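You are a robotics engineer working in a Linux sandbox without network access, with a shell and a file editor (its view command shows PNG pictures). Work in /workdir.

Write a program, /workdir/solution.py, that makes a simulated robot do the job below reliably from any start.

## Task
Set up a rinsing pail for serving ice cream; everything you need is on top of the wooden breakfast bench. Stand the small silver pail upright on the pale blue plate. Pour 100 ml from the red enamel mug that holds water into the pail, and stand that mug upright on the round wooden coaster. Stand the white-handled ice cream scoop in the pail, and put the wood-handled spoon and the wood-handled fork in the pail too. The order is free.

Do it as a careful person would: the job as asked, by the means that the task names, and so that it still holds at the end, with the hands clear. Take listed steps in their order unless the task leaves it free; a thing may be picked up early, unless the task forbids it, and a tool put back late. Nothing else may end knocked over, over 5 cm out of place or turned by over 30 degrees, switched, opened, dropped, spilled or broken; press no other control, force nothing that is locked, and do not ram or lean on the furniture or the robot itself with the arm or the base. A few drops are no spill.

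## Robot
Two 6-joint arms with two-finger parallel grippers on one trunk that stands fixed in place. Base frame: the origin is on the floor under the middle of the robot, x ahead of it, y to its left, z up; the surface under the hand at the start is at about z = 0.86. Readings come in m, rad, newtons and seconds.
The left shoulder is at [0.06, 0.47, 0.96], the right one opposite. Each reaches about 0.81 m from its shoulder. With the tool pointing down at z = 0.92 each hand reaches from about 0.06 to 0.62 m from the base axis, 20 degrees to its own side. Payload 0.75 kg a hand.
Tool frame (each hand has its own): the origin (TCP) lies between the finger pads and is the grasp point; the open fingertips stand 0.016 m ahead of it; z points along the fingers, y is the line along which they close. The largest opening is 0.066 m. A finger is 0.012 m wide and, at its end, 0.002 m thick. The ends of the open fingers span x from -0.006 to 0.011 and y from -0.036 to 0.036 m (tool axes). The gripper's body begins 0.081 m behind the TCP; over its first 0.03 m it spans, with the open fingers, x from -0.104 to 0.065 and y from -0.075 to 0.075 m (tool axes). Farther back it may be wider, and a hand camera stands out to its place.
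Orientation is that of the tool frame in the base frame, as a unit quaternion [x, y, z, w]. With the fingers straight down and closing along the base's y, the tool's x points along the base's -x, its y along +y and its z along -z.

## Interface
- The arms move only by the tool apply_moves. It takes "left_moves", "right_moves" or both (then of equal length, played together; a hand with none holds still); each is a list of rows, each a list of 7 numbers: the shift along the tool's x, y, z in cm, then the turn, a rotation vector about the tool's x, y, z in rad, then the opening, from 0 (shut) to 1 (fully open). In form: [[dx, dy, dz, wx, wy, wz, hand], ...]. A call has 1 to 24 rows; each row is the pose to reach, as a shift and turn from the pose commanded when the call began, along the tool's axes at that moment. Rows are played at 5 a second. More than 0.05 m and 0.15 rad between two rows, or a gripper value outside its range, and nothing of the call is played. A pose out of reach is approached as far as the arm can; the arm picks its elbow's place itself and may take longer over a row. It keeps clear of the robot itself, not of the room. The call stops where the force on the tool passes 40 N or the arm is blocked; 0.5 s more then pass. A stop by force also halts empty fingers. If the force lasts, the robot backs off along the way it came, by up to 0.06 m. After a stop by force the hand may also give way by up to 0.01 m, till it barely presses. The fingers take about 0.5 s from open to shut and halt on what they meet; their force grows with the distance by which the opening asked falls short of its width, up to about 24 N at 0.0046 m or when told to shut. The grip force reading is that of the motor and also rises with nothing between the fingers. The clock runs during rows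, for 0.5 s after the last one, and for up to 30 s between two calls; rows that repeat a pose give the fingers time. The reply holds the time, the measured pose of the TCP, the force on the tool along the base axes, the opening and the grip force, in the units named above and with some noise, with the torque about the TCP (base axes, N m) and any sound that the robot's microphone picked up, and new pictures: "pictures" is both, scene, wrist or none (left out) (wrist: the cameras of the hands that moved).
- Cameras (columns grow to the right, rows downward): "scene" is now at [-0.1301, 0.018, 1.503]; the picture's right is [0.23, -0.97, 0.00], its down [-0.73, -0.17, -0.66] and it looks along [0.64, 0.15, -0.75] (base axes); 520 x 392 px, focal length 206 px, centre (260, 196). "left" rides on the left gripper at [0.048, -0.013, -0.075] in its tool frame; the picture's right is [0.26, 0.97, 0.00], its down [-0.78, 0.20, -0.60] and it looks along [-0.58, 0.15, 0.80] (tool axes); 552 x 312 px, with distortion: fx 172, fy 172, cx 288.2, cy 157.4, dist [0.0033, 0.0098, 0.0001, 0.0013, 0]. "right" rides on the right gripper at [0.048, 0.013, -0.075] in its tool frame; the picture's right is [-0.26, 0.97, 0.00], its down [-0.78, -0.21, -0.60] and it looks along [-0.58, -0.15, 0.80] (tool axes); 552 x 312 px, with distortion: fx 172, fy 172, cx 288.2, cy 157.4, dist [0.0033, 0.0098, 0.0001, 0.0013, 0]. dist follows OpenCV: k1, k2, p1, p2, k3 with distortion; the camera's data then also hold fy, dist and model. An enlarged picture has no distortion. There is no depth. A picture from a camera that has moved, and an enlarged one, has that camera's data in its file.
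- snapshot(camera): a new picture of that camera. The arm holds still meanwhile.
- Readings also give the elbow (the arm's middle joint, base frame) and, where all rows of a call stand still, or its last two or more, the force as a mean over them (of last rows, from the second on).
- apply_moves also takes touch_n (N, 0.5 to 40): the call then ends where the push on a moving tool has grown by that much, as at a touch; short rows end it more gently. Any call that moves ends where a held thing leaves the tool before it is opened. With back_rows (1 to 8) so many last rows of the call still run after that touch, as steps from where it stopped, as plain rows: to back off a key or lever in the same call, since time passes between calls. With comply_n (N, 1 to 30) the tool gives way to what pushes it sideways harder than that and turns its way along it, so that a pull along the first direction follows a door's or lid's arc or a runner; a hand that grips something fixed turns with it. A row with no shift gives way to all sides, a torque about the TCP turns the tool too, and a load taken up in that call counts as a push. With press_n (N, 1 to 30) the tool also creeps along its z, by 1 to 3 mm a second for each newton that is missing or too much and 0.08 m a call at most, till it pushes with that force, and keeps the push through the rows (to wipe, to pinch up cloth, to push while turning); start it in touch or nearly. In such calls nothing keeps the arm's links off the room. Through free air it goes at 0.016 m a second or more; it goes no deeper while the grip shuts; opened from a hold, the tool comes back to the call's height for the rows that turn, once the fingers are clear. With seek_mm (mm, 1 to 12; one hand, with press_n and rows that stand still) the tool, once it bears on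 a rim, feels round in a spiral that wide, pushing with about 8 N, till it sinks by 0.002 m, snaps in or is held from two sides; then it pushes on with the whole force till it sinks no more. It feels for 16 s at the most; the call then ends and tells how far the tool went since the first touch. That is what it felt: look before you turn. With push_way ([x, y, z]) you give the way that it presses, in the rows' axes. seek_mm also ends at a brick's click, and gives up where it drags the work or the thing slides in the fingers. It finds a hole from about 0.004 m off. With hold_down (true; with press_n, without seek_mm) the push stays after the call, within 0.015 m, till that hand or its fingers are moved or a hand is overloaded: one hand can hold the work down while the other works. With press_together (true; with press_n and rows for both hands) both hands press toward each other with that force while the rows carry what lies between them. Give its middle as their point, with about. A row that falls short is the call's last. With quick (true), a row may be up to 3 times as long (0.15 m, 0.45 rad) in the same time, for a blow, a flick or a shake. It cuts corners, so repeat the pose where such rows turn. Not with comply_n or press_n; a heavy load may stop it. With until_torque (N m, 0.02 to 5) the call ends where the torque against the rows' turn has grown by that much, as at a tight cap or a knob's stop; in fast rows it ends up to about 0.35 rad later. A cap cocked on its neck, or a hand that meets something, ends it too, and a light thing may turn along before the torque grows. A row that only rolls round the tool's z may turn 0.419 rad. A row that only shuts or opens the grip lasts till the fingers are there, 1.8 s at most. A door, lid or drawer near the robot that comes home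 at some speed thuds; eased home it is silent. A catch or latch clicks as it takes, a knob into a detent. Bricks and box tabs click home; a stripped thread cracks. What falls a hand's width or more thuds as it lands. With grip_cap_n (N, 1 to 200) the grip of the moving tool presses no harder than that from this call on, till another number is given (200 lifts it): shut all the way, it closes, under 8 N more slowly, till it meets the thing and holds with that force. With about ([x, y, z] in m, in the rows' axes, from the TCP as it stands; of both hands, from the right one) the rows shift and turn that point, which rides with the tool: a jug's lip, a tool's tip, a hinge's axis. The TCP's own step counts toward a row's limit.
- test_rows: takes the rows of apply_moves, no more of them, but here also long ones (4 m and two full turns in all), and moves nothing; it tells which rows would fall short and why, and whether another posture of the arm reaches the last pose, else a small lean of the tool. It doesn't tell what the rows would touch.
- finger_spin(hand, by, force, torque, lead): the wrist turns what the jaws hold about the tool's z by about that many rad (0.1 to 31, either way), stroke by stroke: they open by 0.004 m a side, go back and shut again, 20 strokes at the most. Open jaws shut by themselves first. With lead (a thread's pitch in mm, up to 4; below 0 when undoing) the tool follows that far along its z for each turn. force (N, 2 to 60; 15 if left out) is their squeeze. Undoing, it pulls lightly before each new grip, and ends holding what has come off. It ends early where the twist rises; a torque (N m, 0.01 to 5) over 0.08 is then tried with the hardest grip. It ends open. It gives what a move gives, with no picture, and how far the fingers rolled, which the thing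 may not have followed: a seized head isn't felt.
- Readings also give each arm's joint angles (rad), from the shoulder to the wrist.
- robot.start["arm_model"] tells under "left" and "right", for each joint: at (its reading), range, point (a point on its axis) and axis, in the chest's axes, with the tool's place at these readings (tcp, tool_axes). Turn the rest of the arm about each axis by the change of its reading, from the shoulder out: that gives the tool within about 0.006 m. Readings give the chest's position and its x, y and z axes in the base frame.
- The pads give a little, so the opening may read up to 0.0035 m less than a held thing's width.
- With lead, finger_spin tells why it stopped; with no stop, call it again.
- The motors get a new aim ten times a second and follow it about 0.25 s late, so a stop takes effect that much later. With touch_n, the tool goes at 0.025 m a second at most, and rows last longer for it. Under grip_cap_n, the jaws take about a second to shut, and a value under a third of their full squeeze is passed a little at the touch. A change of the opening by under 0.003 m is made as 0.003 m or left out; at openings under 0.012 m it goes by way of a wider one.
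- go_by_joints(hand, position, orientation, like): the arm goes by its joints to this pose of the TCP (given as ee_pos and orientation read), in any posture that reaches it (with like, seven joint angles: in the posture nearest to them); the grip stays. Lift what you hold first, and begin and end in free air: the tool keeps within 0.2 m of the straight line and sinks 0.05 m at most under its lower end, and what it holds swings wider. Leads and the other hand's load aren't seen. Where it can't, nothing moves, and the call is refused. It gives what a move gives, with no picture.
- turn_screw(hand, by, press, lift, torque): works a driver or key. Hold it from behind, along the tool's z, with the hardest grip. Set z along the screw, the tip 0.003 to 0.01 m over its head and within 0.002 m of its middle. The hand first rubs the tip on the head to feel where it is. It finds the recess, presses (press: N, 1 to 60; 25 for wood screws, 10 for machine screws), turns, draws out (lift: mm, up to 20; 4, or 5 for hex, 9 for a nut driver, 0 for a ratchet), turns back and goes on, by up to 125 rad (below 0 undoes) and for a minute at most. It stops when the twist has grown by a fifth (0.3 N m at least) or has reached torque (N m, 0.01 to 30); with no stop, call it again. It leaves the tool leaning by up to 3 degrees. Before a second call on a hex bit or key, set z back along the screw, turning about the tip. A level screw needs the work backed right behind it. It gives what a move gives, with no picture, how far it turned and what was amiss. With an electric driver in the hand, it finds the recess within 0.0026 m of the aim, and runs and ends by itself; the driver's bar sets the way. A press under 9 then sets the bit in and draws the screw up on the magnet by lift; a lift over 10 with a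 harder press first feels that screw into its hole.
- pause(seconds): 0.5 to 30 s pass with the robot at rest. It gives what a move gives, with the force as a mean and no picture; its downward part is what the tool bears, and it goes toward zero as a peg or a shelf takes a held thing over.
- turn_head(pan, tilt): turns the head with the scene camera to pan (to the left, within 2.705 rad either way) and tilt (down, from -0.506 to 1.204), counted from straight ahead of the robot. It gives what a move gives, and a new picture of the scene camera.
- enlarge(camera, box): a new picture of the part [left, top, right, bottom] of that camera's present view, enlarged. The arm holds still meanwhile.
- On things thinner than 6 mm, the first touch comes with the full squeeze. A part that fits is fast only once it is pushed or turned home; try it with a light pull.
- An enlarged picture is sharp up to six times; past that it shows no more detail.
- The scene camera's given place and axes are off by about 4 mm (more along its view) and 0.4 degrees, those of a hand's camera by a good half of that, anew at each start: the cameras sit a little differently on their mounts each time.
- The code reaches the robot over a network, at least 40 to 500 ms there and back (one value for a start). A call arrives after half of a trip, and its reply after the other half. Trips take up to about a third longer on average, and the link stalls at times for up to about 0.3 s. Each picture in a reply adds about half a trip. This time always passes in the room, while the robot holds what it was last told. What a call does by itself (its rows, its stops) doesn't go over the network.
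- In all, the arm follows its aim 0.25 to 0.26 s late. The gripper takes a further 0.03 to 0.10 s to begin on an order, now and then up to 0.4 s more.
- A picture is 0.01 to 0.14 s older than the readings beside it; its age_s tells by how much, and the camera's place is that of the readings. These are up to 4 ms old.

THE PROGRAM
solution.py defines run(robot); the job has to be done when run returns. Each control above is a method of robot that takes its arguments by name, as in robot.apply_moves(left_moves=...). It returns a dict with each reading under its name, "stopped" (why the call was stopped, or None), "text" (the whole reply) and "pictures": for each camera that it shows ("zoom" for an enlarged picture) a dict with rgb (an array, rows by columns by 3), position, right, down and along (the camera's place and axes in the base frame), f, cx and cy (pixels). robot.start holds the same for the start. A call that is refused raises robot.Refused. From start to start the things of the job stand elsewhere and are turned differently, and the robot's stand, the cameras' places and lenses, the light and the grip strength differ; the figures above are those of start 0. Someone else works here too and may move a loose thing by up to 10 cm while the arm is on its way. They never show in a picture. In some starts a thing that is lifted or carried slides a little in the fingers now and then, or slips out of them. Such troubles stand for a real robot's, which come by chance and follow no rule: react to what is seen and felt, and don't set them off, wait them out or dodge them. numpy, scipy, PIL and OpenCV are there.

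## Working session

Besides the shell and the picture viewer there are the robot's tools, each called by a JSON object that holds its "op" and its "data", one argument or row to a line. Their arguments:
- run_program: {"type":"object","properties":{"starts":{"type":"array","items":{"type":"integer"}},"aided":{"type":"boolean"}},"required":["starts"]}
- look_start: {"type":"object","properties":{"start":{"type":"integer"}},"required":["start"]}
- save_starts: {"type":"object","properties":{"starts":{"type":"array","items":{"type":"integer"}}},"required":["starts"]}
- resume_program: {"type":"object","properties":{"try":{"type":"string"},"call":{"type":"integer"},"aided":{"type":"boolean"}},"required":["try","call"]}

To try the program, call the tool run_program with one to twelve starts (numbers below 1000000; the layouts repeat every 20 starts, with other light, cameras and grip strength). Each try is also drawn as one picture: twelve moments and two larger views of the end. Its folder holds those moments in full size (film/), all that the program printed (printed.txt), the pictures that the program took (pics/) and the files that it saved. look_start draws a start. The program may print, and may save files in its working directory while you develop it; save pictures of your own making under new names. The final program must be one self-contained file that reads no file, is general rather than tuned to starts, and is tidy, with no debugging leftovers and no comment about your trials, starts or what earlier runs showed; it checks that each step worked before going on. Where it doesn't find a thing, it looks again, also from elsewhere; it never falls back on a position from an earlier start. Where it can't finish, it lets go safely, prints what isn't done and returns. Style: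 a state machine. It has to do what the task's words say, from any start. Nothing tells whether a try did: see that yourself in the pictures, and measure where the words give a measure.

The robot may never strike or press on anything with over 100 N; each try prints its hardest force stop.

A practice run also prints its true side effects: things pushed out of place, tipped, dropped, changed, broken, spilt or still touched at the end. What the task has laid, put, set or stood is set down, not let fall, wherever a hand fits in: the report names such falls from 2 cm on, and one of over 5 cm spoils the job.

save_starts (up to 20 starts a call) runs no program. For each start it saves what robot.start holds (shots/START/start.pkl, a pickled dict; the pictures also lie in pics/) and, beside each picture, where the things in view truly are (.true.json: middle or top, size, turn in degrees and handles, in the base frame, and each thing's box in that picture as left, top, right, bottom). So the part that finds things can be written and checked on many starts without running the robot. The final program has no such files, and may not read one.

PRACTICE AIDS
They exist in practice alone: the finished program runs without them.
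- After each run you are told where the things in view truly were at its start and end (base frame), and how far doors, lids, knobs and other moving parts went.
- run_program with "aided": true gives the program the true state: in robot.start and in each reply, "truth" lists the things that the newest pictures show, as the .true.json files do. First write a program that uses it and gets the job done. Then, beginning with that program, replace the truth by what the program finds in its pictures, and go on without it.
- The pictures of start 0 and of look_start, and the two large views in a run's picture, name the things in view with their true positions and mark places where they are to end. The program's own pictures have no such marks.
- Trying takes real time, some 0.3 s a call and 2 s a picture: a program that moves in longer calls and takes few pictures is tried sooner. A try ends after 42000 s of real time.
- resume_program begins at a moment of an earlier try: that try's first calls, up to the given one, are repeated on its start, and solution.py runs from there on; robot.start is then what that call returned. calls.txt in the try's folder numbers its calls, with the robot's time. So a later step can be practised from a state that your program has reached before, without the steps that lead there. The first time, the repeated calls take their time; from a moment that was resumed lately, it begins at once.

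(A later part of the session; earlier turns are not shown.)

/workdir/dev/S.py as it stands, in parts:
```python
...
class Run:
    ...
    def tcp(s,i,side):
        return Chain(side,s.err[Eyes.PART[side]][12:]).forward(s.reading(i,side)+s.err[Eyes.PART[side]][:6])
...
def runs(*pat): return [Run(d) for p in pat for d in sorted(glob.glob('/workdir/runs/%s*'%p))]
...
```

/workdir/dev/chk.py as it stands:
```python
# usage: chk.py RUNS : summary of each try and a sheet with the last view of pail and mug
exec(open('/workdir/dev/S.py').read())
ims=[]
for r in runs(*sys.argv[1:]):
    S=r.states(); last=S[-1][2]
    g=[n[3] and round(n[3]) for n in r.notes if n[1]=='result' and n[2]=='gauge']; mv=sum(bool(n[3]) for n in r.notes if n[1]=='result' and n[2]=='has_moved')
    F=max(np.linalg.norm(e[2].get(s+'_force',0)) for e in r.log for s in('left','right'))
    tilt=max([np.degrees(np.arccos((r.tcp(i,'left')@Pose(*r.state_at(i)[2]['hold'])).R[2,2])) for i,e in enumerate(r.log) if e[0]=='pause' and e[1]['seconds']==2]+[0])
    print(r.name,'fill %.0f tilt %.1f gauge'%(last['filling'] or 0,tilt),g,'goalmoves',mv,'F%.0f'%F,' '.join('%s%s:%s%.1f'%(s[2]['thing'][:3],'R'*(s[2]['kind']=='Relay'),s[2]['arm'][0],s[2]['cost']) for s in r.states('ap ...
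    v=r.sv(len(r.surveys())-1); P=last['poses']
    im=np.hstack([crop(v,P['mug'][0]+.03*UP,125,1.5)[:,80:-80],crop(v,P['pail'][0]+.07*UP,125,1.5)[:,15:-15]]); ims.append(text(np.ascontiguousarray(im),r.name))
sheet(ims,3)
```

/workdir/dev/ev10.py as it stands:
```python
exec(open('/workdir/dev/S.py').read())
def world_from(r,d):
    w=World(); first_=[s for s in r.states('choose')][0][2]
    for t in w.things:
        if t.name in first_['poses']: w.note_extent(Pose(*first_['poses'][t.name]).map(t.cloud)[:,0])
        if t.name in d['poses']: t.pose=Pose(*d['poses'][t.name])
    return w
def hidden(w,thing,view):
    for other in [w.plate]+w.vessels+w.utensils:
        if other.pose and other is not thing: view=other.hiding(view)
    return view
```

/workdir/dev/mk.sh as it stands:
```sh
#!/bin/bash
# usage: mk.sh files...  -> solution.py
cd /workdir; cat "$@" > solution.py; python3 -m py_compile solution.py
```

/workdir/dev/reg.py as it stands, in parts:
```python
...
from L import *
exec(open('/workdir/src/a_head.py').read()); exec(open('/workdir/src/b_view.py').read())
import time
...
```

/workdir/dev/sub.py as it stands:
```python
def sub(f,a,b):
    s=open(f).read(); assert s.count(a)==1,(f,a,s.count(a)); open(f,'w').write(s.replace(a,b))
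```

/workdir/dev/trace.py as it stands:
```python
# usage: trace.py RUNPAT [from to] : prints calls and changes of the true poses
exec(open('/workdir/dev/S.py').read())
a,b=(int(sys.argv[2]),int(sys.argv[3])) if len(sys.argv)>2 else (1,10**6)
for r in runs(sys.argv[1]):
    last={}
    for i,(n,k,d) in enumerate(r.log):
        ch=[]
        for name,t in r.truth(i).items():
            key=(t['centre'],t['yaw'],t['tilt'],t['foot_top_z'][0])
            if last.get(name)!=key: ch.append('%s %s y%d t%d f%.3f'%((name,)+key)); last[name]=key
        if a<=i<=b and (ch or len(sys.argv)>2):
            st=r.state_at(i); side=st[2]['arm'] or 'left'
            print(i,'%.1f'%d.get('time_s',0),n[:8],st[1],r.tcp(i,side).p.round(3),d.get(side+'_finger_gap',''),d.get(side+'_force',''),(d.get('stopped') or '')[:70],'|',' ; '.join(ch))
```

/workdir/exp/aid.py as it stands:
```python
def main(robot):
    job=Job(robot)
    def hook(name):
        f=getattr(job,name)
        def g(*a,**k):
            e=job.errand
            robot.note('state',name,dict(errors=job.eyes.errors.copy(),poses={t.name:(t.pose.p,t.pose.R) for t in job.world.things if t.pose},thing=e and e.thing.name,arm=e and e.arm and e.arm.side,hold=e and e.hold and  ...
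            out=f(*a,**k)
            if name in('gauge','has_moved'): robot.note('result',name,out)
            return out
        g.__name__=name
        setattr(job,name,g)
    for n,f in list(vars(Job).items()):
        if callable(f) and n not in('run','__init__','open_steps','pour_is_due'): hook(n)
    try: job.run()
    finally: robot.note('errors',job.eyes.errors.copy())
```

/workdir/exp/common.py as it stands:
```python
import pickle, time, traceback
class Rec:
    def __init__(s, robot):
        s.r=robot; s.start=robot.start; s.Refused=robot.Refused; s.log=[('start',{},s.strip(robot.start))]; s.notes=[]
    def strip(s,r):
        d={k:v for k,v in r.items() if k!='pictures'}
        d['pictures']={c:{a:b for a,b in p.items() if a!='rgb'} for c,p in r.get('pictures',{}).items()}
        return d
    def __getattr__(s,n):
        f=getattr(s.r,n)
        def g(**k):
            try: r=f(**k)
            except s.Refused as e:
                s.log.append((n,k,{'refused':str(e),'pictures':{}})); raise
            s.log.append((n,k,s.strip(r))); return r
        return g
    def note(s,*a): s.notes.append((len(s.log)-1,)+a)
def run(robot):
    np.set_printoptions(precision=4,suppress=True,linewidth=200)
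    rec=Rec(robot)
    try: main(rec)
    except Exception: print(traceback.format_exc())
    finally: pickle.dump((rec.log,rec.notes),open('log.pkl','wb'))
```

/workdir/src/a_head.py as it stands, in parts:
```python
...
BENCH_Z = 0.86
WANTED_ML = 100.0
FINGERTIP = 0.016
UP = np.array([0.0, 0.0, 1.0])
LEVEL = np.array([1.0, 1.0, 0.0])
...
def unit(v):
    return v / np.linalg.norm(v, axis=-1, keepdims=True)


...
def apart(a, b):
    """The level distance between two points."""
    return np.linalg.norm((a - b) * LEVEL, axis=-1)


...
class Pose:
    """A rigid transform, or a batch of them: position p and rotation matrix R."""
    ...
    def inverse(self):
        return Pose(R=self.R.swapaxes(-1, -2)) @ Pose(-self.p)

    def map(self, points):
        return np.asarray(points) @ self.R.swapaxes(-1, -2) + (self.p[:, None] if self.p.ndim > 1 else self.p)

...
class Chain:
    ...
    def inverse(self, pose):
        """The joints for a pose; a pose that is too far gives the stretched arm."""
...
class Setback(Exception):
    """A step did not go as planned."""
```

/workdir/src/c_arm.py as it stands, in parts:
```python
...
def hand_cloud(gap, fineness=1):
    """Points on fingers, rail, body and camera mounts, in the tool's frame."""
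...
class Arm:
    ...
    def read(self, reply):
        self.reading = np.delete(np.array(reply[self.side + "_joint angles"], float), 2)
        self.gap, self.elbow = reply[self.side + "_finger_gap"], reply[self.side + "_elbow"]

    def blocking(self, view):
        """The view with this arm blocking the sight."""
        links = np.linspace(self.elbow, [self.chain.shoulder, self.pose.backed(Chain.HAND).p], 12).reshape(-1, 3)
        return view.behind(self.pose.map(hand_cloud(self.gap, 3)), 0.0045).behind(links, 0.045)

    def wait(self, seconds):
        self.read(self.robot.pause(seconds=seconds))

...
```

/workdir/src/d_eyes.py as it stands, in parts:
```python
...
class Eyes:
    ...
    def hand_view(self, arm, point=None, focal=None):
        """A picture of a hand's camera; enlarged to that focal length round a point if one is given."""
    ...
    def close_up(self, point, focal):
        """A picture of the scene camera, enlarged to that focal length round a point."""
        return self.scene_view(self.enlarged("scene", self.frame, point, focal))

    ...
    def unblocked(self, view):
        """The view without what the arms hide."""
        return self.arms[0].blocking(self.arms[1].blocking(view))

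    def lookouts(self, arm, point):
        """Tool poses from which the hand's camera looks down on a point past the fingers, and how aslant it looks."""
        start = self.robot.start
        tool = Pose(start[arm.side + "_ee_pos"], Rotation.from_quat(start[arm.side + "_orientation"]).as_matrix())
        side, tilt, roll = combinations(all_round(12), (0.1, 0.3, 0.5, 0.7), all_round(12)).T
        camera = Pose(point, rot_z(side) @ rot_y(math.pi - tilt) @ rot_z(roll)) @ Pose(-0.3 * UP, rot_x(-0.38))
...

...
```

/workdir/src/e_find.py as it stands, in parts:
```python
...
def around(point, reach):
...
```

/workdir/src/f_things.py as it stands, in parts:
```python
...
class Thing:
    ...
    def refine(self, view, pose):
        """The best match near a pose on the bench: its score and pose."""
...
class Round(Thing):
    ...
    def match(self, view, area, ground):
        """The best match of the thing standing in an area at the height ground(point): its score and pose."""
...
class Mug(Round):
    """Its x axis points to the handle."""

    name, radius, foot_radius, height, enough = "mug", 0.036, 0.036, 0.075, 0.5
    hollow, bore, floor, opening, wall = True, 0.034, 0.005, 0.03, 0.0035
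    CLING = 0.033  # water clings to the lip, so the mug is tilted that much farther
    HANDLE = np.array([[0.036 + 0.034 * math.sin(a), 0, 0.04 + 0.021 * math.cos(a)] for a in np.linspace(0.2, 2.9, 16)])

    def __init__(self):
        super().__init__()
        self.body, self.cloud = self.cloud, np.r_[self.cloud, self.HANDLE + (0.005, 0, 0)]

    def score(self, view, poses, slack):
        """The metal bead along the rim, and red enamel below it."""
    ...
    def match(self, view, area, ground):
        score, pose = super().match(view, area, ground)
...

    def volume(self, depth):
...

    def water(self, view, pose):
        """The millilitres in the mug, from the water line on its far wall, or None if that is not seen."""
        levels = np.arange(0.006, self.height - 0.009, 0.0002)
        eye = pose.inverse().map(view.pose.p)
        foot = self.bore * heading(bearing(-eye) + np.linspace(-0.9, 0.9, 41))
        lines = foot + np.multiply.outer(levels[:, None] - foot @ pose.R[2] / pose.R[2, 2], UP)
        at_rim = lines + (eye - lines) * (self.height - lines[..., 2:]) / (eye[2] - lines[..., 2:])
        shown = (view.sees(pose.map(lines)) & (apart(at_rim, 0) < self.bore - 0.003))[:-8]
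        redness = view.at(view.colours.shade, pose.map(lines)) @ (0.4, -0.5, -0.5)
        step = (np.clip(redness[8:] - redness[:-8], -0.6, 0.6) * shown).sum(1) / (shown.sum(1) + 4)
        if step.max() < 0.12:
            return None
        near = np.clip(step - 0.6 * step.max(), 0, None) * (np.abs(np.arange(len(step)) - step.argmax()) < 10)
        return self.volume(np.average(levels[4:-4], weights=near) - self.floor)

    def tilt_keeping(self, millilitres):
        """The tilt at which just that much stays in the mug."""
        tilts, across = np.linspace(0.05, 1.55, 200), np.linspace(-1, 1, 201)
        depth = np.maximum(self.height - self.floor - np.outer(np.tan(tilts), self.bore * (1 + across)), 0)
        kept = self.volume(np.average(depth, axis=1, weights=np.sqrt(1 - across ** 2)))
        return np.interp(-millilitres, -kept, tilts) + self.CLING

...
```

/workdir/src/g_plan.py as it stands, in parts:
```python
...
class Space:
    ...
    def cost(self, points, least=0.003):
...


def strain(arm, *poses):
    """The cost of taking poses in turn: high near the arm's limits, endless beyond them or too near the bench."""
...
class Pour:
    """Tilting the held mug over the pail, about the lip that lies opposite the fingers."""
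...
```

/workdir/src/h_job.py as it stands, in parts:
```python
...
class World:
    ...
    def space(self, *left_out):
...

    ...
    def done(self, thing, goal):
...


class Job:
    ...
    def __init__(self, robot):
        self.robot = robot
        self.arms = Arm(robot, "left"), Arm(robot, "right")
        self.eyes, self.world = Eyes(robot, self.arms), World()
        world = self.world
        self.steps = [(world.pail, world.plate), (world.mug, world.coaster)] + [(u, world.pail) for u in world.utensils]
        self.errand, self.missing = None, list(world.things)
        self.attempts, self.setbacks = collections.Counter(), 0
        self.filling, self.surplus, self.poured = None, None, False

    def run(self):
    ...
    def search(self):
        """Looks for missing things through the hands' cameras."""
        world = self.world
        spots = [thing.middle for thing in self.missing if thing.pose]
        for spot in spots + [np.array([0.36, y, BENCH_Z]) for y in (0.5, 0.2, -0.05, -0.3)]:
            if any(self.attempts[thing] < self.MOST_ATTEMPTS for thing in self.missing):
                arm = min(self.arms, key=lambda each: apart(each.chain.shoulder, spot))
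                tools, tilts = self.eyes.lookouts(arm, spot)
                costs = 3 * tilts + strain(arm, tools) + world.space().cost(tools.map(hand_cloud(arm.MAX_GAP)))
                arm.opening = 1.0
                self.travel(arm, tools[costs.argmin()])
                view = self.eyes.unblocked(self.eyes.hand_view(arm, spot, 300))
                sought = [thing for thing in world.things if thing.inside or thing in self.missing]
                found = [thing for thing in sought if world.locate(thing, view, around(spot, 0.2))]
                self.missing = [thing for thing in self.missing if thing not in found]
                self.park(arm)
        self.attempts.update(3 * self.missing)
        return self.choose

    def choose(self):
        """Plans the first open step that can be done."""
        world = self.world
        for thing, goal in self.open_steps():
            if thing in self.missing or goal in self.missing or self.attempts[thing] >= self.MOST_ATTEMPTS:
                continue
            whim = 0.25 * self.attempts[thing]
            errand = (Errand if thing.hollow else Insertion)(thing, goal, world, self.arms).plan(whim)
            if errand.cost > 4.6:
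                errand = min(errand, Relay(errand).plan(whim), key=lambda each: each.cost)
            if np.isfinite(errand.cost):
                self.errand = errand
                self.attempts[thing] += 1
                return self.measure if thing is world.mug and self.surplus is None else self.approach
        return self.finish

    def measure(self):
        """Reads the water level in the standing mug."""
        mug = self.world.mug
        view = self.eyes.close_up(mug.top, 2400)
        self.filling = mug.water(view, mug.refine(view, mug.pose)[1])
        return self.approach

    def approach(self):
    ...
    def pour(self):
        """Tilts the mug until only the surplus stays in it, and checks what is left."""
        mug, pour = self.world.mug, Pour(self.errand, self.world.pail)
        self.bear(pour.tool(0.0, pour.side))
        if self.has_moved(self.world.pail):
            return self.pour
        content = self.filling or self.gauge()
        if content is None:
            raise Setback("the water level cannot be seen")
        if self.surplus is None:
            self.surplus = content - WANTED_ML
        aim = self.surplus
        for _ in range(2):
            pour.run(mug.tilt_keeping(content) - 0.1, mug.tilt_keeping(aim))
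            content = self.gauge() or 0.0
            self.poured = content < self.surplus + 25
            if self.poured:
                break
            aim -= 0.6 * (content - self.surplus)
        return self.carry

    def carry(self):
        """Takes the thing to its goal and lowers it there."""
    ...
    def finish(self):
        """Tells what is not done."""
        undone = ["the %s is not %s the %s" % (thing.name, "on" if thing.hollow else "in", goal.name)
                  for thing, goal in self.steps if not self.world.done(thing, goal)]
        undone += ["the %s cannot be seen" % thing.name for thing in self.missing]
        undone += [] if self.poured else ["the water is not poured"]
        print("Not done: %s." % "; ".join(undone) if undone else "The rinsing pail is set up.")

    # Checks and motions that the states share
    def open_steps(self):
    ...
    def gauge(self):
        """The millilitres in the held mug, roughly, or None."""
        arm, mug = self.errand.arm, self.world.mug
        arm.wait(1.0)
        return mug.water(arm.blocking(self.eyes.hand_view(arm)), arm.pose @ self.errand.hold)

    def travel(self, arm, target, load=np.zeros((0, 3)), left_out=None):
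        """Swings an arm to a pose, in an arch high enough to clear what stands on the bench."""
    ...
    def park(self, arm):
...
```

View /tmp/a.png

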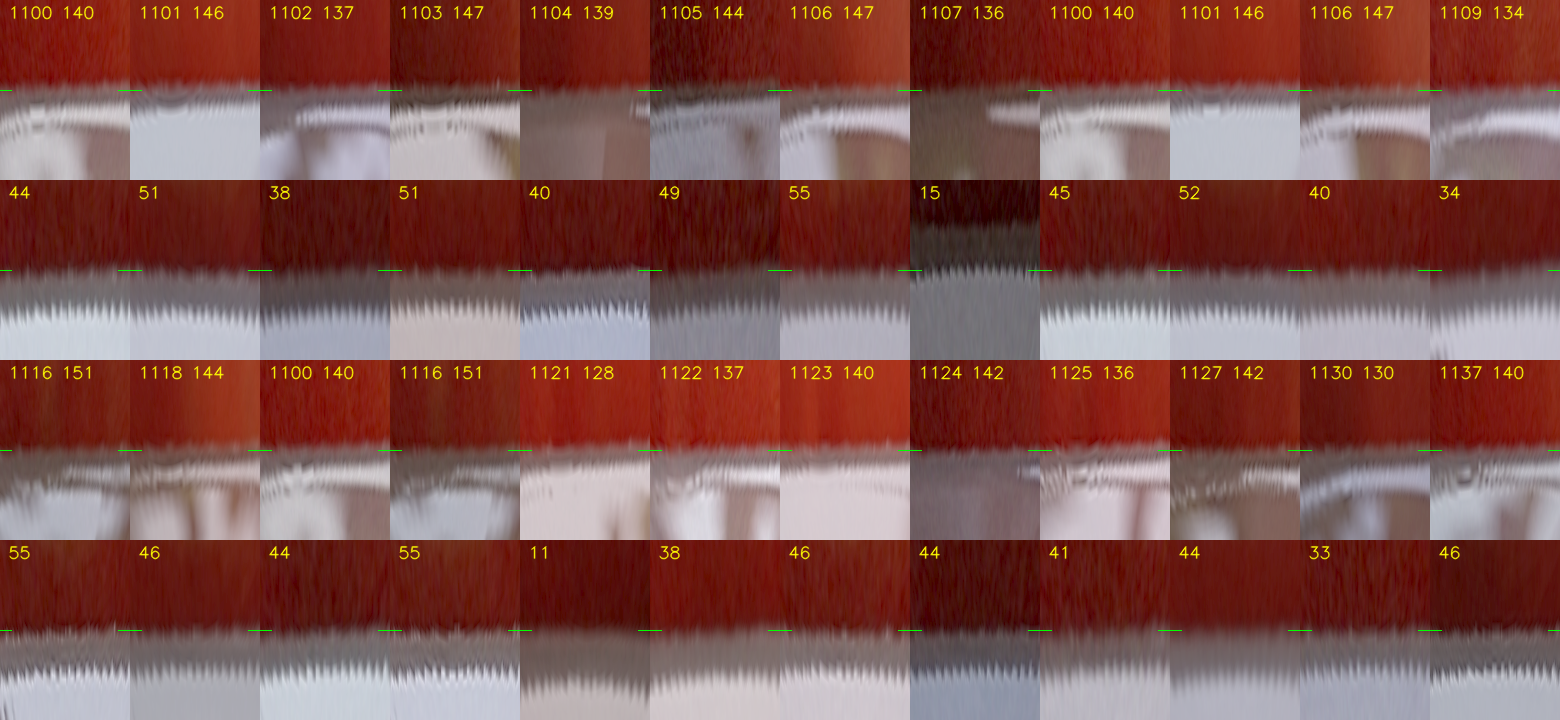

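```bash
cd /workdir; python3 - <<'E'
exec(open('/workdir/dev/ev10.py').read())
for r in runs('029','030','031'):
    g=[n[3] and round(n[3]) for n in r.notes if n[1]=='result' and n[2]=='gauge']; n=[n for n in r.notes if n[1]=='verify'][0]
    P=[i for i,e in enumerate(r.log) if e[0]=='pause' and e[1]['seconds']==2]
    est=[round(np.degrees(np.arccos((r.tcp(i,'left')@Pose(*r.state_at(i)[2]['hold'])).R[2,2])),1) for i in P]
    f=r.states()[-1][2]['filling']
    print(r.name[:3],r.name[-4:],'surplus %.0f left %.0f'%(f-100,n[5]),'gauge',g,'aim %.1f'%np.degrees(Mug().tilt_keeping(f-100)),'est',*est,'true',*[r.truth_at(i)['mug']['tilt'] for i in P],'after',r.truth_at(P[0]+2)['mug']['tilt'],'gap',r.log[P[0]][2]['left_finger_gap'])
E
```

```text
029 1100 surplus 40 left 44 gauge [46] aim 70.6 est 70.0 true 70 after 0 gap 0.0054
029 1101 surplus 46 left 51 gauge [60] aim 68.5 est 68.0 true 67 after 1 gap 0.0044
029 1102 surplus 37 left 38 gauge [36] aim 71.5 est 71.4 true 71 after 1 gap 0.0035
029 1103 surplus 47 left 51 gauge [62] aim 68.1 est 67.8 true 67 after 1 gap 0.0032
029 1104 surplus 39 left 40 gauge [35] aim 71.0 est 70.4 true 71 after 1 gap 0.0034
029 1105 surplus 44 left 49 gauge [63] aim 69.1 est 68.7 true 67 after 1 gap 0.0039
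029 1106 surplus 47 left 55 gauge [64] aim 68.1 est 67.4 true 66 after 1 gap 0.0052
029 1107 surplus 36 left 15 gauge [27] aim 72.0 est 71.7 true 71 after 3 gap 0.0053
030 1100 surplus 40 left 45 gauge [48] aim 70.6 est 70.2 true 69 after 1 gap 0.0054
030 1101 surplus 46 left 52 gauge [56] aim 68.6 est 68.1 true 68 after 1 gap 0.0044
030 1106 surplus 47 left 40 gauge [75, 55] aim 68.1 est 67.5 73.3 true 65 71 after 3 gap 0.0041
030 1109 surplus 34 left 34 gauge [44] aim 72.8 est 72.3 true 72 after 1 gap 0.0032
030 1116 surplus 51 left 55 gauge [64] aim 67.0 est 66.8 true 66 after 0 gap 0.0046
030 1118 surplus 44 left 46 gauge [52] aim 69.2 est 68.8 true 69 after 1 gap 0.0034
031 1100 surplus 40 left 44 gauge [39] aim 70.6 est 70.1 true 70 after 0 gap 0.0054
031 1116 surplus 51 left 55 gauge [60] aim 67.0 est 66.7 true 66 after 0 gap 0.0056
031 1121 surplus 28 left 11 gauge [54, 29] aim 75.0 est 74.4 81.4 true 72 79 after 2 gap 0.0049
031 1122 surplus 37 left 38 gauge [40] aim 71.5 est 71.3 true 71 after 1 gap 0.0032
031 1123 surplus 40 left 46 gauge [50] aim 70.6 est 70.1 true 70 after 0 gap 0.0032
031 1124 surplus 42 left 44 gauge [38] aim 69.7 est 69.4 true 69 after 1 gap 0.0035
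031 1125 surplus 36 left 41 gauge [None] aim 71.8 est 71.2 true 71 after 1 gap 0.0035
031 1127 surplus 42 left 44 gauge [36] aim 69.9 est 69.3 true 69 after 1 gap 0.0032
031 1130 surplus 30 left 33 gauge [42] aim 74.3 est 74.2 true 73 after 1 gap 0.005
031 1137 surplus 40 left 46 gauge [58] aim 70.5 est 69.8 true 68 after 1 gap 0.0054
```

```bash
cd /workdir; cat > dev/tilt.py <<'E'
exec(open('/workdir/dev/ev10.py').read())
rows=[]
for r in runs(*sys.argv[1:]):
    g=[n[3] for n in r.notes if n[1]=='result' and n[2]=='gauge']; n=[n for n in r.notes if n[1]=='verify'][0]; m=Mug()
    P=[i for i,e in enumerate(r.log) if e[0]=='pause' and e[1]['seconds']==2]; i=P[-1]; d=r.state_at(i)[2]; r.err=d['errors']; H=Pose(*d['hold']); T=r.tcp(i,'left')
    est=np.degrees(np.arccos((T@H).R[2,2])); left=n[5]+(17 if r.name=='029_start1107' else 0); eff=np.degrees(m.tilt_keeping(left))
    hand=H.inverse(); out=unit(hand.p*LEVEL); lean=np.degrees(np.arcsin(hand.R[:,2]@out))
    rows.append((eff-est,lean,1e3*apart(hand.p,0),1e3*hand.p[2],1e3*r.log[i][2]['left_finger_gap'],(g[-1] or left)-left,np.sign(hand.R[:,1]@out),est-np.degrees(m.tilt_keeping(d['filling']-100)),left))
    print(r.name[:3],r.name[-4:],'err %5.1f lean %5.1f r %.1f z %.1f gap %.1f gauge-err %5.1f side %2d short %.1f left %.0f'%rows[-1])
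R=np.array(rows); print(np.corrcoef(R.T)[0].round(2),R[:,0].mean(),R[:,0].std())
for cols in([1],[1,4],[5],[1,5],[1,6],[1,8]):
    A=np.c_[R[:,cols],np.ones(len(R))]; c=np.linalg.lstsq(A,R[:,0],rcond=None)[0]; print(cols,c,(A@c-R[:,0]).std())
E
python3 dev/tilt.py 029 030 031
```

```text
029 1100 err  -0.8 lean   0.1 r 34.3 z 68.0 gap 5.4 gauge-err   2.5 side  1 short -0.6 left 44
029 1101 err  -1.2 lean   0.1 r 34.4 z 67.0 gap 4.4 gauge-err   8.7 side -1 short -0.5 left 51
029 1102 err  -0.2 lean  -0.1 r 34.3 z 67.9 gap 3.5 gauge-err  -2.3 side  1 short -0.1 left 38
029 1103 err  -0.8 lean  -0.1 r 34.3 z 67.9 gap 3.2 gauge-err  11.3 side  1 short -0.3 left 51
029 1104 err   0.1 lean   0.1 r 34.3 z 68.1 gap 3.4 gauge-err  -5.7 side  1 short -0.6 left 40
029 1105 err  -1.3 lean  -0.2 r 34.3 z 68.7 gap 3.9 gauge-err  13.9 side -1 short -0.4 left 49
029 1106 err  -1.7 lean   0.0 r 34.3 z 69.2 gap 5.2 gauge-err   9.1 side -1 short -0.7 left 55
029 1107 err   1.6 lean  -0.0 r 34.3 z 67.2 gap 5.3 gauge-err  -5.7 side  1 short -0.2 left 32
030 1100 err  -1.5 lean  -0.0 r 34.3 z 67.1 gap 5.4 gauge-err   2.4 side  1 short -0.4 left 45
030 1101 err  -1.4 lean  -0.0 r 34.4 z 67.7 gap 4.4 gauge-err   4.6 side -1 short -0.4 left 52
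030 1106 err  -2.9 lean  -0.3 r 34.3 z 70.6 gap 4.1 gauge-err  14.6 side -1 short 5.3 left 40
030 1109 err   0.2 lean  -0.2 r 34.3 z 68.4 gap 3.2 gauge-err   9.9 side  1 short -0.5 left 34
030 1116 err  -1.2 lean  -0.2 r 34.3 z 66.3 gap 4.6 gauge-err   8.5 side -1 short -0.2 left 55
030 1118 err  -0.4 lean  -0.0 r 34.3 z 67.5 gap 3.4 gauge-err   5.4 side  1 short -0.4 left 46
031 1100 err  -1.0 lean   0.0 r 34.3 z 68.6 gap 5.4 gauge-err  -5.3 side  1 short -0.4 left 44
031 1116 err  -1.2 lean  -0.2 r 34.3 z 67.8 gap 5.6 gauge-err   4.5 side -1 short -0.2 left 55
031 1121 err   1.3 lean  -0.1 r 34.3 z 67.6 gap 4.9 gauge-err  17.7 side -1 short 6.4 left 11
031 1122 err  -0.1 lean  -0.1 r 34.3 z 67.7 gap 3.2 gauge-err   2.3 side  1 short -0.2 left 38
031 1123 err  -1.5 lean  -0.1 r 34.3 z 67.2 gap 3.2 gauge-err   4.9 side  1 short -0.5 left 46
031 1124 err  -0.0 lean  -0.0 r 34.3 z 68.2 gap 3.5 gauge-err  -5.4 side  1 short -0.4 left 44
031 1125 err  -0.8 lean   0.0 r 34.3 z 67.8 gap 3.5 gauge-err   0.0 side -1 short -0.7 left 41
031 1127 err  -0.1 lean   0.1 r 34.3 z 69.1 gap 3.2 gauge-err  -8.0 side -1 short -0.6 left 44
031 1130 err  -1.0 lean   0.3 r 34.3 z 68.3 gap 5.0 gauge-err   9.5 side -1 short -0.1 left 33
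031 1137 err  -1.4 lean  -0.1 r 34.3 z 67.9 gap 5.4 gauge-err  11.6 side -1 short -0.7 left 46
[ 1.    0.22 -0.22 -0.32 -0.15 -0.36  0.37  0.05 -0.64] -0.7133163022196237 0.941510813483424
[1] [ 1.5936 -0.6302] 0.919235243538377
[1, 4] [ 1.7475 -0.1919  0.1959] 0.9033984683913996
[5] [-0.0478 -0.4967] 0.8782338214415336
[1, 5] [ 0.5702 -0.0434 -0.4867] 0.8757523049542125
[1, 6] [ 1.3122  0.3315 -0.6449] 0.8581412360181333
[1, 8] [ 1.0659 -0.0635  2.0785] 0.708323271952278
```

```bash
cd /workdir && cp -r src src_run031 && python3 - <<'E'
exec(open('dev/sub.py').read())
f='src/h_job.py'
sub('src/f_things.py','CLING = 0.033  # water clings to the lip, so the mug is tilted that much farther','EXTRA_TILT = 0.052  # water clings to the lip, and the wrist trails its aim')
sub('src/f_things.py','self.CLING','self.EXTRA_TILT')
sub('src/a_head.py','WANTED_ML = 100.0\n','WANTED_ML, TOLERANCE_ML = 100.0, 8.0\n')
sub(f,'''        self.filling, self.surplus, self.poured = None, None, False
''','''        self.filling = self.content = self.surplus = None  # ml in the mug: at first, now, and to stay in it
        self.poured = self.check_is_due = False
''')
sub(f,'''                arm = min(self.arms, key=lambda each: apart(each.chain.shoulder, spot))
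                tools, tilts = self.eyes.lookouts(arm, spot)
                costs = 3 * tilts + strain(arm, tools) + world.space().cost(tools.map(hand_cloud(arm.MAX_GAP)))
                arm.opening = 1.0
                self.travel(arm, tools[costs.argmin()])
                view = self.eyes.unblocked(self.eyes.hand_view(arm, spot, 300))
''','''                view = self.look_down(spot, slant=0.0, focal=300)
''')
sub(f,'''                self.missing = [thing for thing in self.missing if thing not in found]
                self.park(arm)
''','''                self.missing = [thing for thing in self.missing if thing not in found]
''')
sub(f,'''        world = self.world
        for thing, goal in self.open_steps():
''','''        world = self.world
        if self.check_is_due and world.done(world.mug, world.coaster):
            return self.check_pour
        for thing, goal in self.open_steps():
''')
sub(f,'thing is world.mug and self.surplus is None','thing is world.mug and self.filling is None')
sub(f,'''        """Reads the water level in the standing mug."""
        mug = self.world.mug
        view = self.eyes.close_up(mug.top, 2400)
        self.filling = mug.water(view, mug.refine(view, mug.pose)[1])
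        return self.approach
''','''        """Reads the water level in the standing mug, through a hand's camera if the head's does not show it."""
        mug = self.world.mug
        view = self.eyes.close_up(mug.top, 2400)
        self.filling = self.content = mug.water(view, mug.refine(view, mug.pose)[1]) or self.gauge()
        if self.filling is None:
            raise Setback("the water level cannot be seen")
        self.surplus = self.filling - WANTED_ML
        return self.approach

    def check_pour(self):
        """Reads what is left in the mug; if that is too much, it has to be tilted again, and a little farther."""
        self.check_is_due = False
        self.content = self.gauge()
        if self.content and self.filling - self.content < WANTED_ML - TOLERANCE_ML:
            self.poured, self.surplus = False, self.surplus - TOLERANCE_ML / 3
        return self.choose
''')
s=open(f).read()
a=s.index("        content = self.filling or self.gauge()"); b=s.index("        return self.carry\n\n    def carry")
s=s[:a]+'''        pour.run(mug.tilt_keeping(self.content) - 0.12, mug.tilt_keeping(self.surplus))
        self.content, self.poured, self.check_is_due = None, True, True
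'''+s[b:]
open(f,'w').write(s)
sub(f,'"""Tilts the mug until only the surplus stays in it, and checks what is left."""','"""Tilts the mug over the pail until only the surplus stays in it."""')
sub(f,'''        undone += [] if self.poured else ["the water is not poured"]
        print("Not done: %s." % "; ".join(undone) if undone else "The rinsing pail is set up.")
''','''        if not self.poured:
            undone.append("the water is not poured in full")
        elif self.content is None:
            undone.append("the poured amount is not checked")
        elif self.filling - self.content > WANTED_ML + TOLERANCE_ML:
            undone.append("about %.0f ml were poured, which is too much" % (self.filling - self.content))
        if undone:
            print("Not done: %s." % "; ".join(undone))
        else:
            print("The rinsing pail is set up, with about %.0f ml of water." % (self.filling - self.content))
''')
sub(f,'''        """The millilitres in the held mug, roughly, or None."""
        arm, mug = self.errand.arm, self.world.mug
        arm.wait(1.0)
        return mug.water(arm.blocking(self.eyes.hand_view(arm)), arm.pose @ self.errand.hold)
''','''        """The millilitres in the standing mug as a hand's camera sees them, or None."""
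        mug = self.world.mug
        view = self.look_down(mug.top, slant=0.7, focal=700)
        score, pose = mug.match(view, around(mug.top, 0.03), self.world.ground)
        return mug.water(view, pose) if score > mug.enough else None

    def look_down(self, spot, slant, focal):
        """Fetches a picture of a spot with the nearer hand's camera, looking about slant rad off the vertical."""
        arm = min(self.arms, key=lambda each: apart(each.chain.shoulder, spot))
        tools, slants = self.eyes.lookouts(arm, spot)
        costs = strain(arm, tools) + self.world.space().cost(tools.map(hand_cloud(arm.MAX_GAP)))
        if not np.isfinite(costs.min()):
            raise Setback("there is no place to look from")
        arm.opening = 1.0
        self.travel(arm, tools[np.argmin(costs + 8 * np.abs(slants - slant))])
        view = self.eyes.unblocked(self.eyes.hand_view(arm, spot, focal))
        self.park(arm)
        return view
''')
E
python3 - <<'E'
exec(open('/workdir/dev/ev10.py').read())
import inspect,textwrap
src=open('src/f_things.py').read(); a=src.index('    def water('); b=src.index('    def tilt_keeping')
W={}
for k in(.4,.7,1.0):
    ns=dict(globals()); exec(textwrap.dedent(src[a:b]).replace('(0.4, -0.5','(%s, -0.5'%k).replace('return self.volume(','return step.max(),self.volume(').replace('return None','return step.max(),0'),ns); W[k]=ns['water']
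out=[]
for r in runs('029','030','031'):
    m=Mug(); st=r.states('measure')[-1]; r.err=st[2]['errors']; v=r.view(st[0]+1); p=m.refine(v,Pose(*st[2]['poses']['mug']))[1]
    n=[n for n in r.notes if n[1]=='verify'][0]; r.err=r.states()[-1][2]['errors']; v2=r.view(n[0])
    out.append([[W[k](m,v,p) for k in W],[W[k](m,v2,Pose(n[3],n[4])) for k in W]])
o=np.array(out)
for j in(0,1):
    print('min step',o[:,j,:,0].min(0))
    for k in(1,2): print(' diff',(o[:,j,k,1]-o[:,j,0,1]).round(1))
E
```

```text
min step [0.5162 0.5161 0.5103]
 diff [ 0.9  1.1  0.6 -0.1  0.1  0.7  0.2  0.2  1.   1.1  0.1  0.4  0.2  0.4  0.9  0.2  0.6  0.4  1.   0.1  0.8  0.1  0.5  0.4]
 diff [1.4 1.5 1.  1.2 0.1 1.5 0.7 0.6 1.4 1.6 0.5 0.6 0.3 1.  1.4 0.4 1.3 0.7 1.5 0.1 1.3 0.2 0.8 0.7]
min step [0.4683 0.3246 0.236 ]
 diff [0.2 0.2 0.1 0.1 0.2 0.  0.2 0.2 0.2 0.2 0.2 0.3 0.1 0.2 0.2 0.1 0.1 0.2 0.2 0.1 0.2 0.2 0.2 0.1]
 diff [ 0.4  0.5  0.2  0.3  0.4 -0.   0.4 16.4  0.5  0.5  0.4  0.6  0.3  0.4  0.4  0.3  0.3  0.4  0.4  0.3  0.5  0.5  0.4  0.3]
```

```bash
cd /workdir && python3 - <<'E'
exec(open('dev/sub.py').read())
sub('src/f_things.py','(0.4, -0.5, -0.5)','(1.0, -0.5, -0.5)')
sub('src/f_things.py','step.max() < 0.12','step.max() < 0.1')
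E
cat > exp/short.py <<'E'
_run=Pour.run; _n=[0]
def _short(self,brim,last):
    _n[0]+=1
    _run(self,brim,last-0.07*(_n[0]==1))
Pour.run=_short
E
dev/mk.sh src/*.py exp/short.py exp/common.py exp/aid.py
```

```text
(no output)
```

{"op": "run_program", "data": {
  "starts": [67,77],
  "aided": true
}}

```text
start 67: the program ran to its end; ended at 530 s after 259 calls; force stops 0; side effects: none; picture: runs/032_start67/film.png
truly, at the start (base frame, m): ice pail middle [0.38, -0.03, 0.91], turned 90.0 degrees; dessert plate middle [0.34, 0.15, 0.866], turned 90.0 degrees; enamel camping mug middle [0.379, 0.352, 0.897], turned -65.0 degrees; birch coaster middle [0.315, 0.54, 0.864], turned 115.0 degrees; ice cream scoop middle [0.26, 0.36, 0.873], turned 90.0 degrees; wood-handled spoon middle [0.236, -0.215, 0.864], turned -139.0 degrees; wood-handled fork middle [0.286, -0.095, 0.864], turned 90.0 degrees; enamel water jug middle [0.523, -0.43, 0.945], turned -150.0 degrees; halved orange middle [0.508, 0.295, 0.892], turned -150.0 degrees; halved orange middle [0.508, 0.205, 0.892], turned 170.0 degrees; walnut middle [0.488, 0.432, 0.881], turned 130.0 degrees; walnut middle [0.518, 0.416, 0.881], turned -20.0 degrees; batter jug middle [0.533, -0.668, 0.92], turned -110.0 degrees; walnut middle [0.516, 0.451, 0.881], turned 80.0 degrees; small cutting board middle [0.55, 0.25, 0.867], turned 90.0 degrees; walnut middle [0.549, 0.433, 0.881], turned -170.0 degrees
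truly, at the end (base frame, m): ice pail middle [0.335, 0.145, 0.923], turned 67.0 degrees; dessert plate middle [0.34, 0.15, 0.866], turned 90.0 degrees; enamel camping mug middle [0.334, 0.545, 0.906], turned 17.0 degrees; birch coaster middle [0.315, 0.54, 0.864], turned 115.0 degrees; ice cream scoop middle [0.365, 0.154, 0.949], turned -132.0 degrees; wood-handled spoon middle [0.313, 0.129, 0.94], turned 46.0 degrees; wood-handled fork middle [0.338, 0.124, 0.943], turned 8.0 degrees
truly, parts that move: breakfast bench third top drawer slides from 0 (shut) to 710 (open) mm: 0 at the start, 0 to 0 on the way, 0 at the end; coffee mill crank turns from 0 (shut) to 360 (open) degrees: 0 at the start, 0 to 0 on the way, 0 at the end; waffle iron switch turns from 0 (shut) to 50 (open) degrees: -0 at the start, -0 to -0 on the way, -0 at the end
Setback in approach: the scoop has been moved
The rinsing pail is set up, with about 97 ml of water.

start 77: the program ran to its end; ended at 649 s after 297 calls; force stops 0; side effects: none; picture: runs/032_start77/film.png
truly, at the start (base frame, m): ice pail middle [0.43, 0.02, 0.91], turned 90.0 degrees; dessert plate middle [0.39, 0.2, 0.866], turned 90.0 degrees; enamel camping mug middle [0.431, 0.387, 0.897], turned 177.0 degrees; birch coaster middle [0.414, 0.542, 0.864], turned -2.0 degrees; ice cream scoop middle [0.298, 0.421, 0.873], turned 77.0 degrees; wood-handled spoon middle [0.296, -0.191, 0.864], turned -98.0 degrees; wood-handled fork middle [0.394, -0.102, 0.864], turned -89.0 degrees; enamel water jug middle [0.573, -0.38, 0.945], turned -150.0 degrees; halved orange middle [0.558, 0.255, 0.892], turned 170.0 degrees; batter jug middle [0.583, -0.618, 0.92], turned -110.0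 degrees; halved orange middle [0.558, 0.345, 0.892], turned -150.0 degrees; stoneware mug middle [0.561, 0.075, 0.905], turned -120.0 degrees; small cutting board middle [0.6, 0.3, 0.867], turned 90.0 degrees
truly, at the end (base frame, m): ice pail middle [0.385, 0.192, 0.923], turned 69.0 degrees; dessert plate middle [0.39, 0.2, 0.866], turned 90.0 degrees; enamel camping mug middle [0.404, 0.524, 0.906], turned -116.0 degrees; birch coaster middle [0.414, 0.542, 0.864], turned -2.0 degrees; ice cream scoop middle [0.403, 0.212, 0.948], turned -98.0 degrees; wood-handled spoon middle [0.361, 0.189, 0.938], turned 163.0 degrees; wood-handled fork middle [0.376, 0.162, 0.946], turned -172.0 degrees
truly, parts that move: breakfast bench third top drawer slides from 0 (shut) to 710 (open) mm: 0 at the start, 0 to 0 on the way, 0 at the end; coffee brewer switch turns from 0 (shut) to 50 (open) degrees: -0 at the start, -0 to -0 on the way, -0 at the end; coffee mill crank turns from 0 (shut) to 360 (open) degrees: 0 at the start, 0 to 0 on the way, 0 at the end
The rinsing pail is set up, with about 100 ml of water.
```

```bash
cd /workdir && python3 dev/chk.py 032; dev/mk.sh src/*.py exp/common.py exp/aid.py
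```

```text
032_start67 fill 132 tilt 70.2 gauge [35] goalmoves 0 F26 pai:l1.8 mug:l1.5 sco:l2.4 sco:l3.0 for:r3.7 spo:r3.7
032_start77 fill 136 tilt 73.4 gauge [50, 36] goalmoves 0 F23 pai:l1.8 mug:l1.5 mug:l1.4 sco:l2.3 for:r2.8 spo:r3.9
```

```bash
cd /workdir; python3 dev/trace.py 032_start67 90 112 | grep -v "enlarge\|snapshot" | cut -c1-170
```

```text
91 178.2 apply_mo confirm [0.339 0.359 0.968] 0.0304 [-0.1, -1.6, 6.6]  | 
92 179.5 pause confirm [0.339 0.359 0.967] 0.0304 [0.1, -1.8, 6.1]  | 
94 182.3 apply_mo confirm [0.339 0.358 0.93 ] 0.0304 [2.1, 1.1, 6.1]  | 
95 183.7 apply_mo take [0.338 0.357 0.929] 0.0124 [0.7, -0.7, 6.7]  | 
96 185.3 apply_mo take [0.338 0.357 0.929] 0.004 [0.2, -1.0, 5.5]  | mug [0.379, 0.351, 0.898] y-67 t0 f0.860
97 187.1 apply_mo take [0.339 0.356 0.956] 0.004 [1.3, -0.4, -12.0]  | mug [0.379, 0.35, 0.925] y-67 t1 f0.887
98 190.1 apply_mo bear [0.338 0.358 1.074] 0.004 [1.9, -1.4, -10.6]  | mug [0.378, 0.351, 1.043] y-67 t1 f1.005
99 193.9 apply_mo bear [0.263 0.17  1.075] 0.004 [-6.7, 11.9, -11.9]  | mug [0.291, 0.197, 1.044] y-14 t0 f1.006
100 195.3 apply_mo bear [0.265 0.168 1.076] 0.004 [-8.0, 11.0, -7.8]  | mug [0.293, 0.195, 1.045] y-14 t1 f1.007
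101 196.8 apply_mo bear [0.265 0.169 1.073] 0.004 [0.8, -1.7, 3.1]  | mug [0.292, 0.196, 1.041] y-14 t0 f1.003
103 201.2 apply_mo has_moved [0.331 0.129 1.057] 0.004 [15.3, -10.3, 1.6]  | mug [0.351, 0.128, 1.011] y-15 t40 f0.959
104 204.1 apply_mo has_moved [0.335 0.153 1.054] 0.0036 [0.3, -2.2, 3.9]  | mug [0.35, 0.129, 1.011] y-15 t69 f0.964
105 206.9 pause has_moved [0.335 0.152 1.054] 0.0036 [-0.3, -2.2, 3.4]  | mug [0.349, 0.129, 1.011] y-15 t69 f0.964
106 211.4 apply_mo has_moved [0.264 0.17  1.076] 0.0036 [8.9, -11.3, 1.7]  | mug [0.292, 0.197, 1.045] y-15 t1 f1.006
107 212.8 apply_mo bear [0.263 0.171 1.077] 0.0036 [7.8, -11.1, 0.6]  | mug [0.291, 0.198, 1.046] y-15 t1 f1.007
108 216.2 apply_mo bear [0.291 0.338 1.08 ] 0.0036 [9.6, -7.1, 3.0]  | mug [0.311, 0.372, 1.048] y1 t1 f1.010
109 219.6 apply_mo bear [0.323 0.506 1.079] 0.0036 [-9.6, -2.9, -8.2]  | mug [0.333, 0.543, 1.048] y17 t1 f1.009
110 222.8 apply_mo bear [0.322 0.509 0.971] 0.0036 [0.8, 0.1, 5.6]  | mug [0.333, 0.546, 0.94] y17 t1 f0.901
111 224.2 apply_mo bear [0.323 0.505 0.97 ] 0.0036 [-3.5, -1.5, -0.4]  | mug [0.333, 0.543, 0.938] y17 t1 f0.900
```

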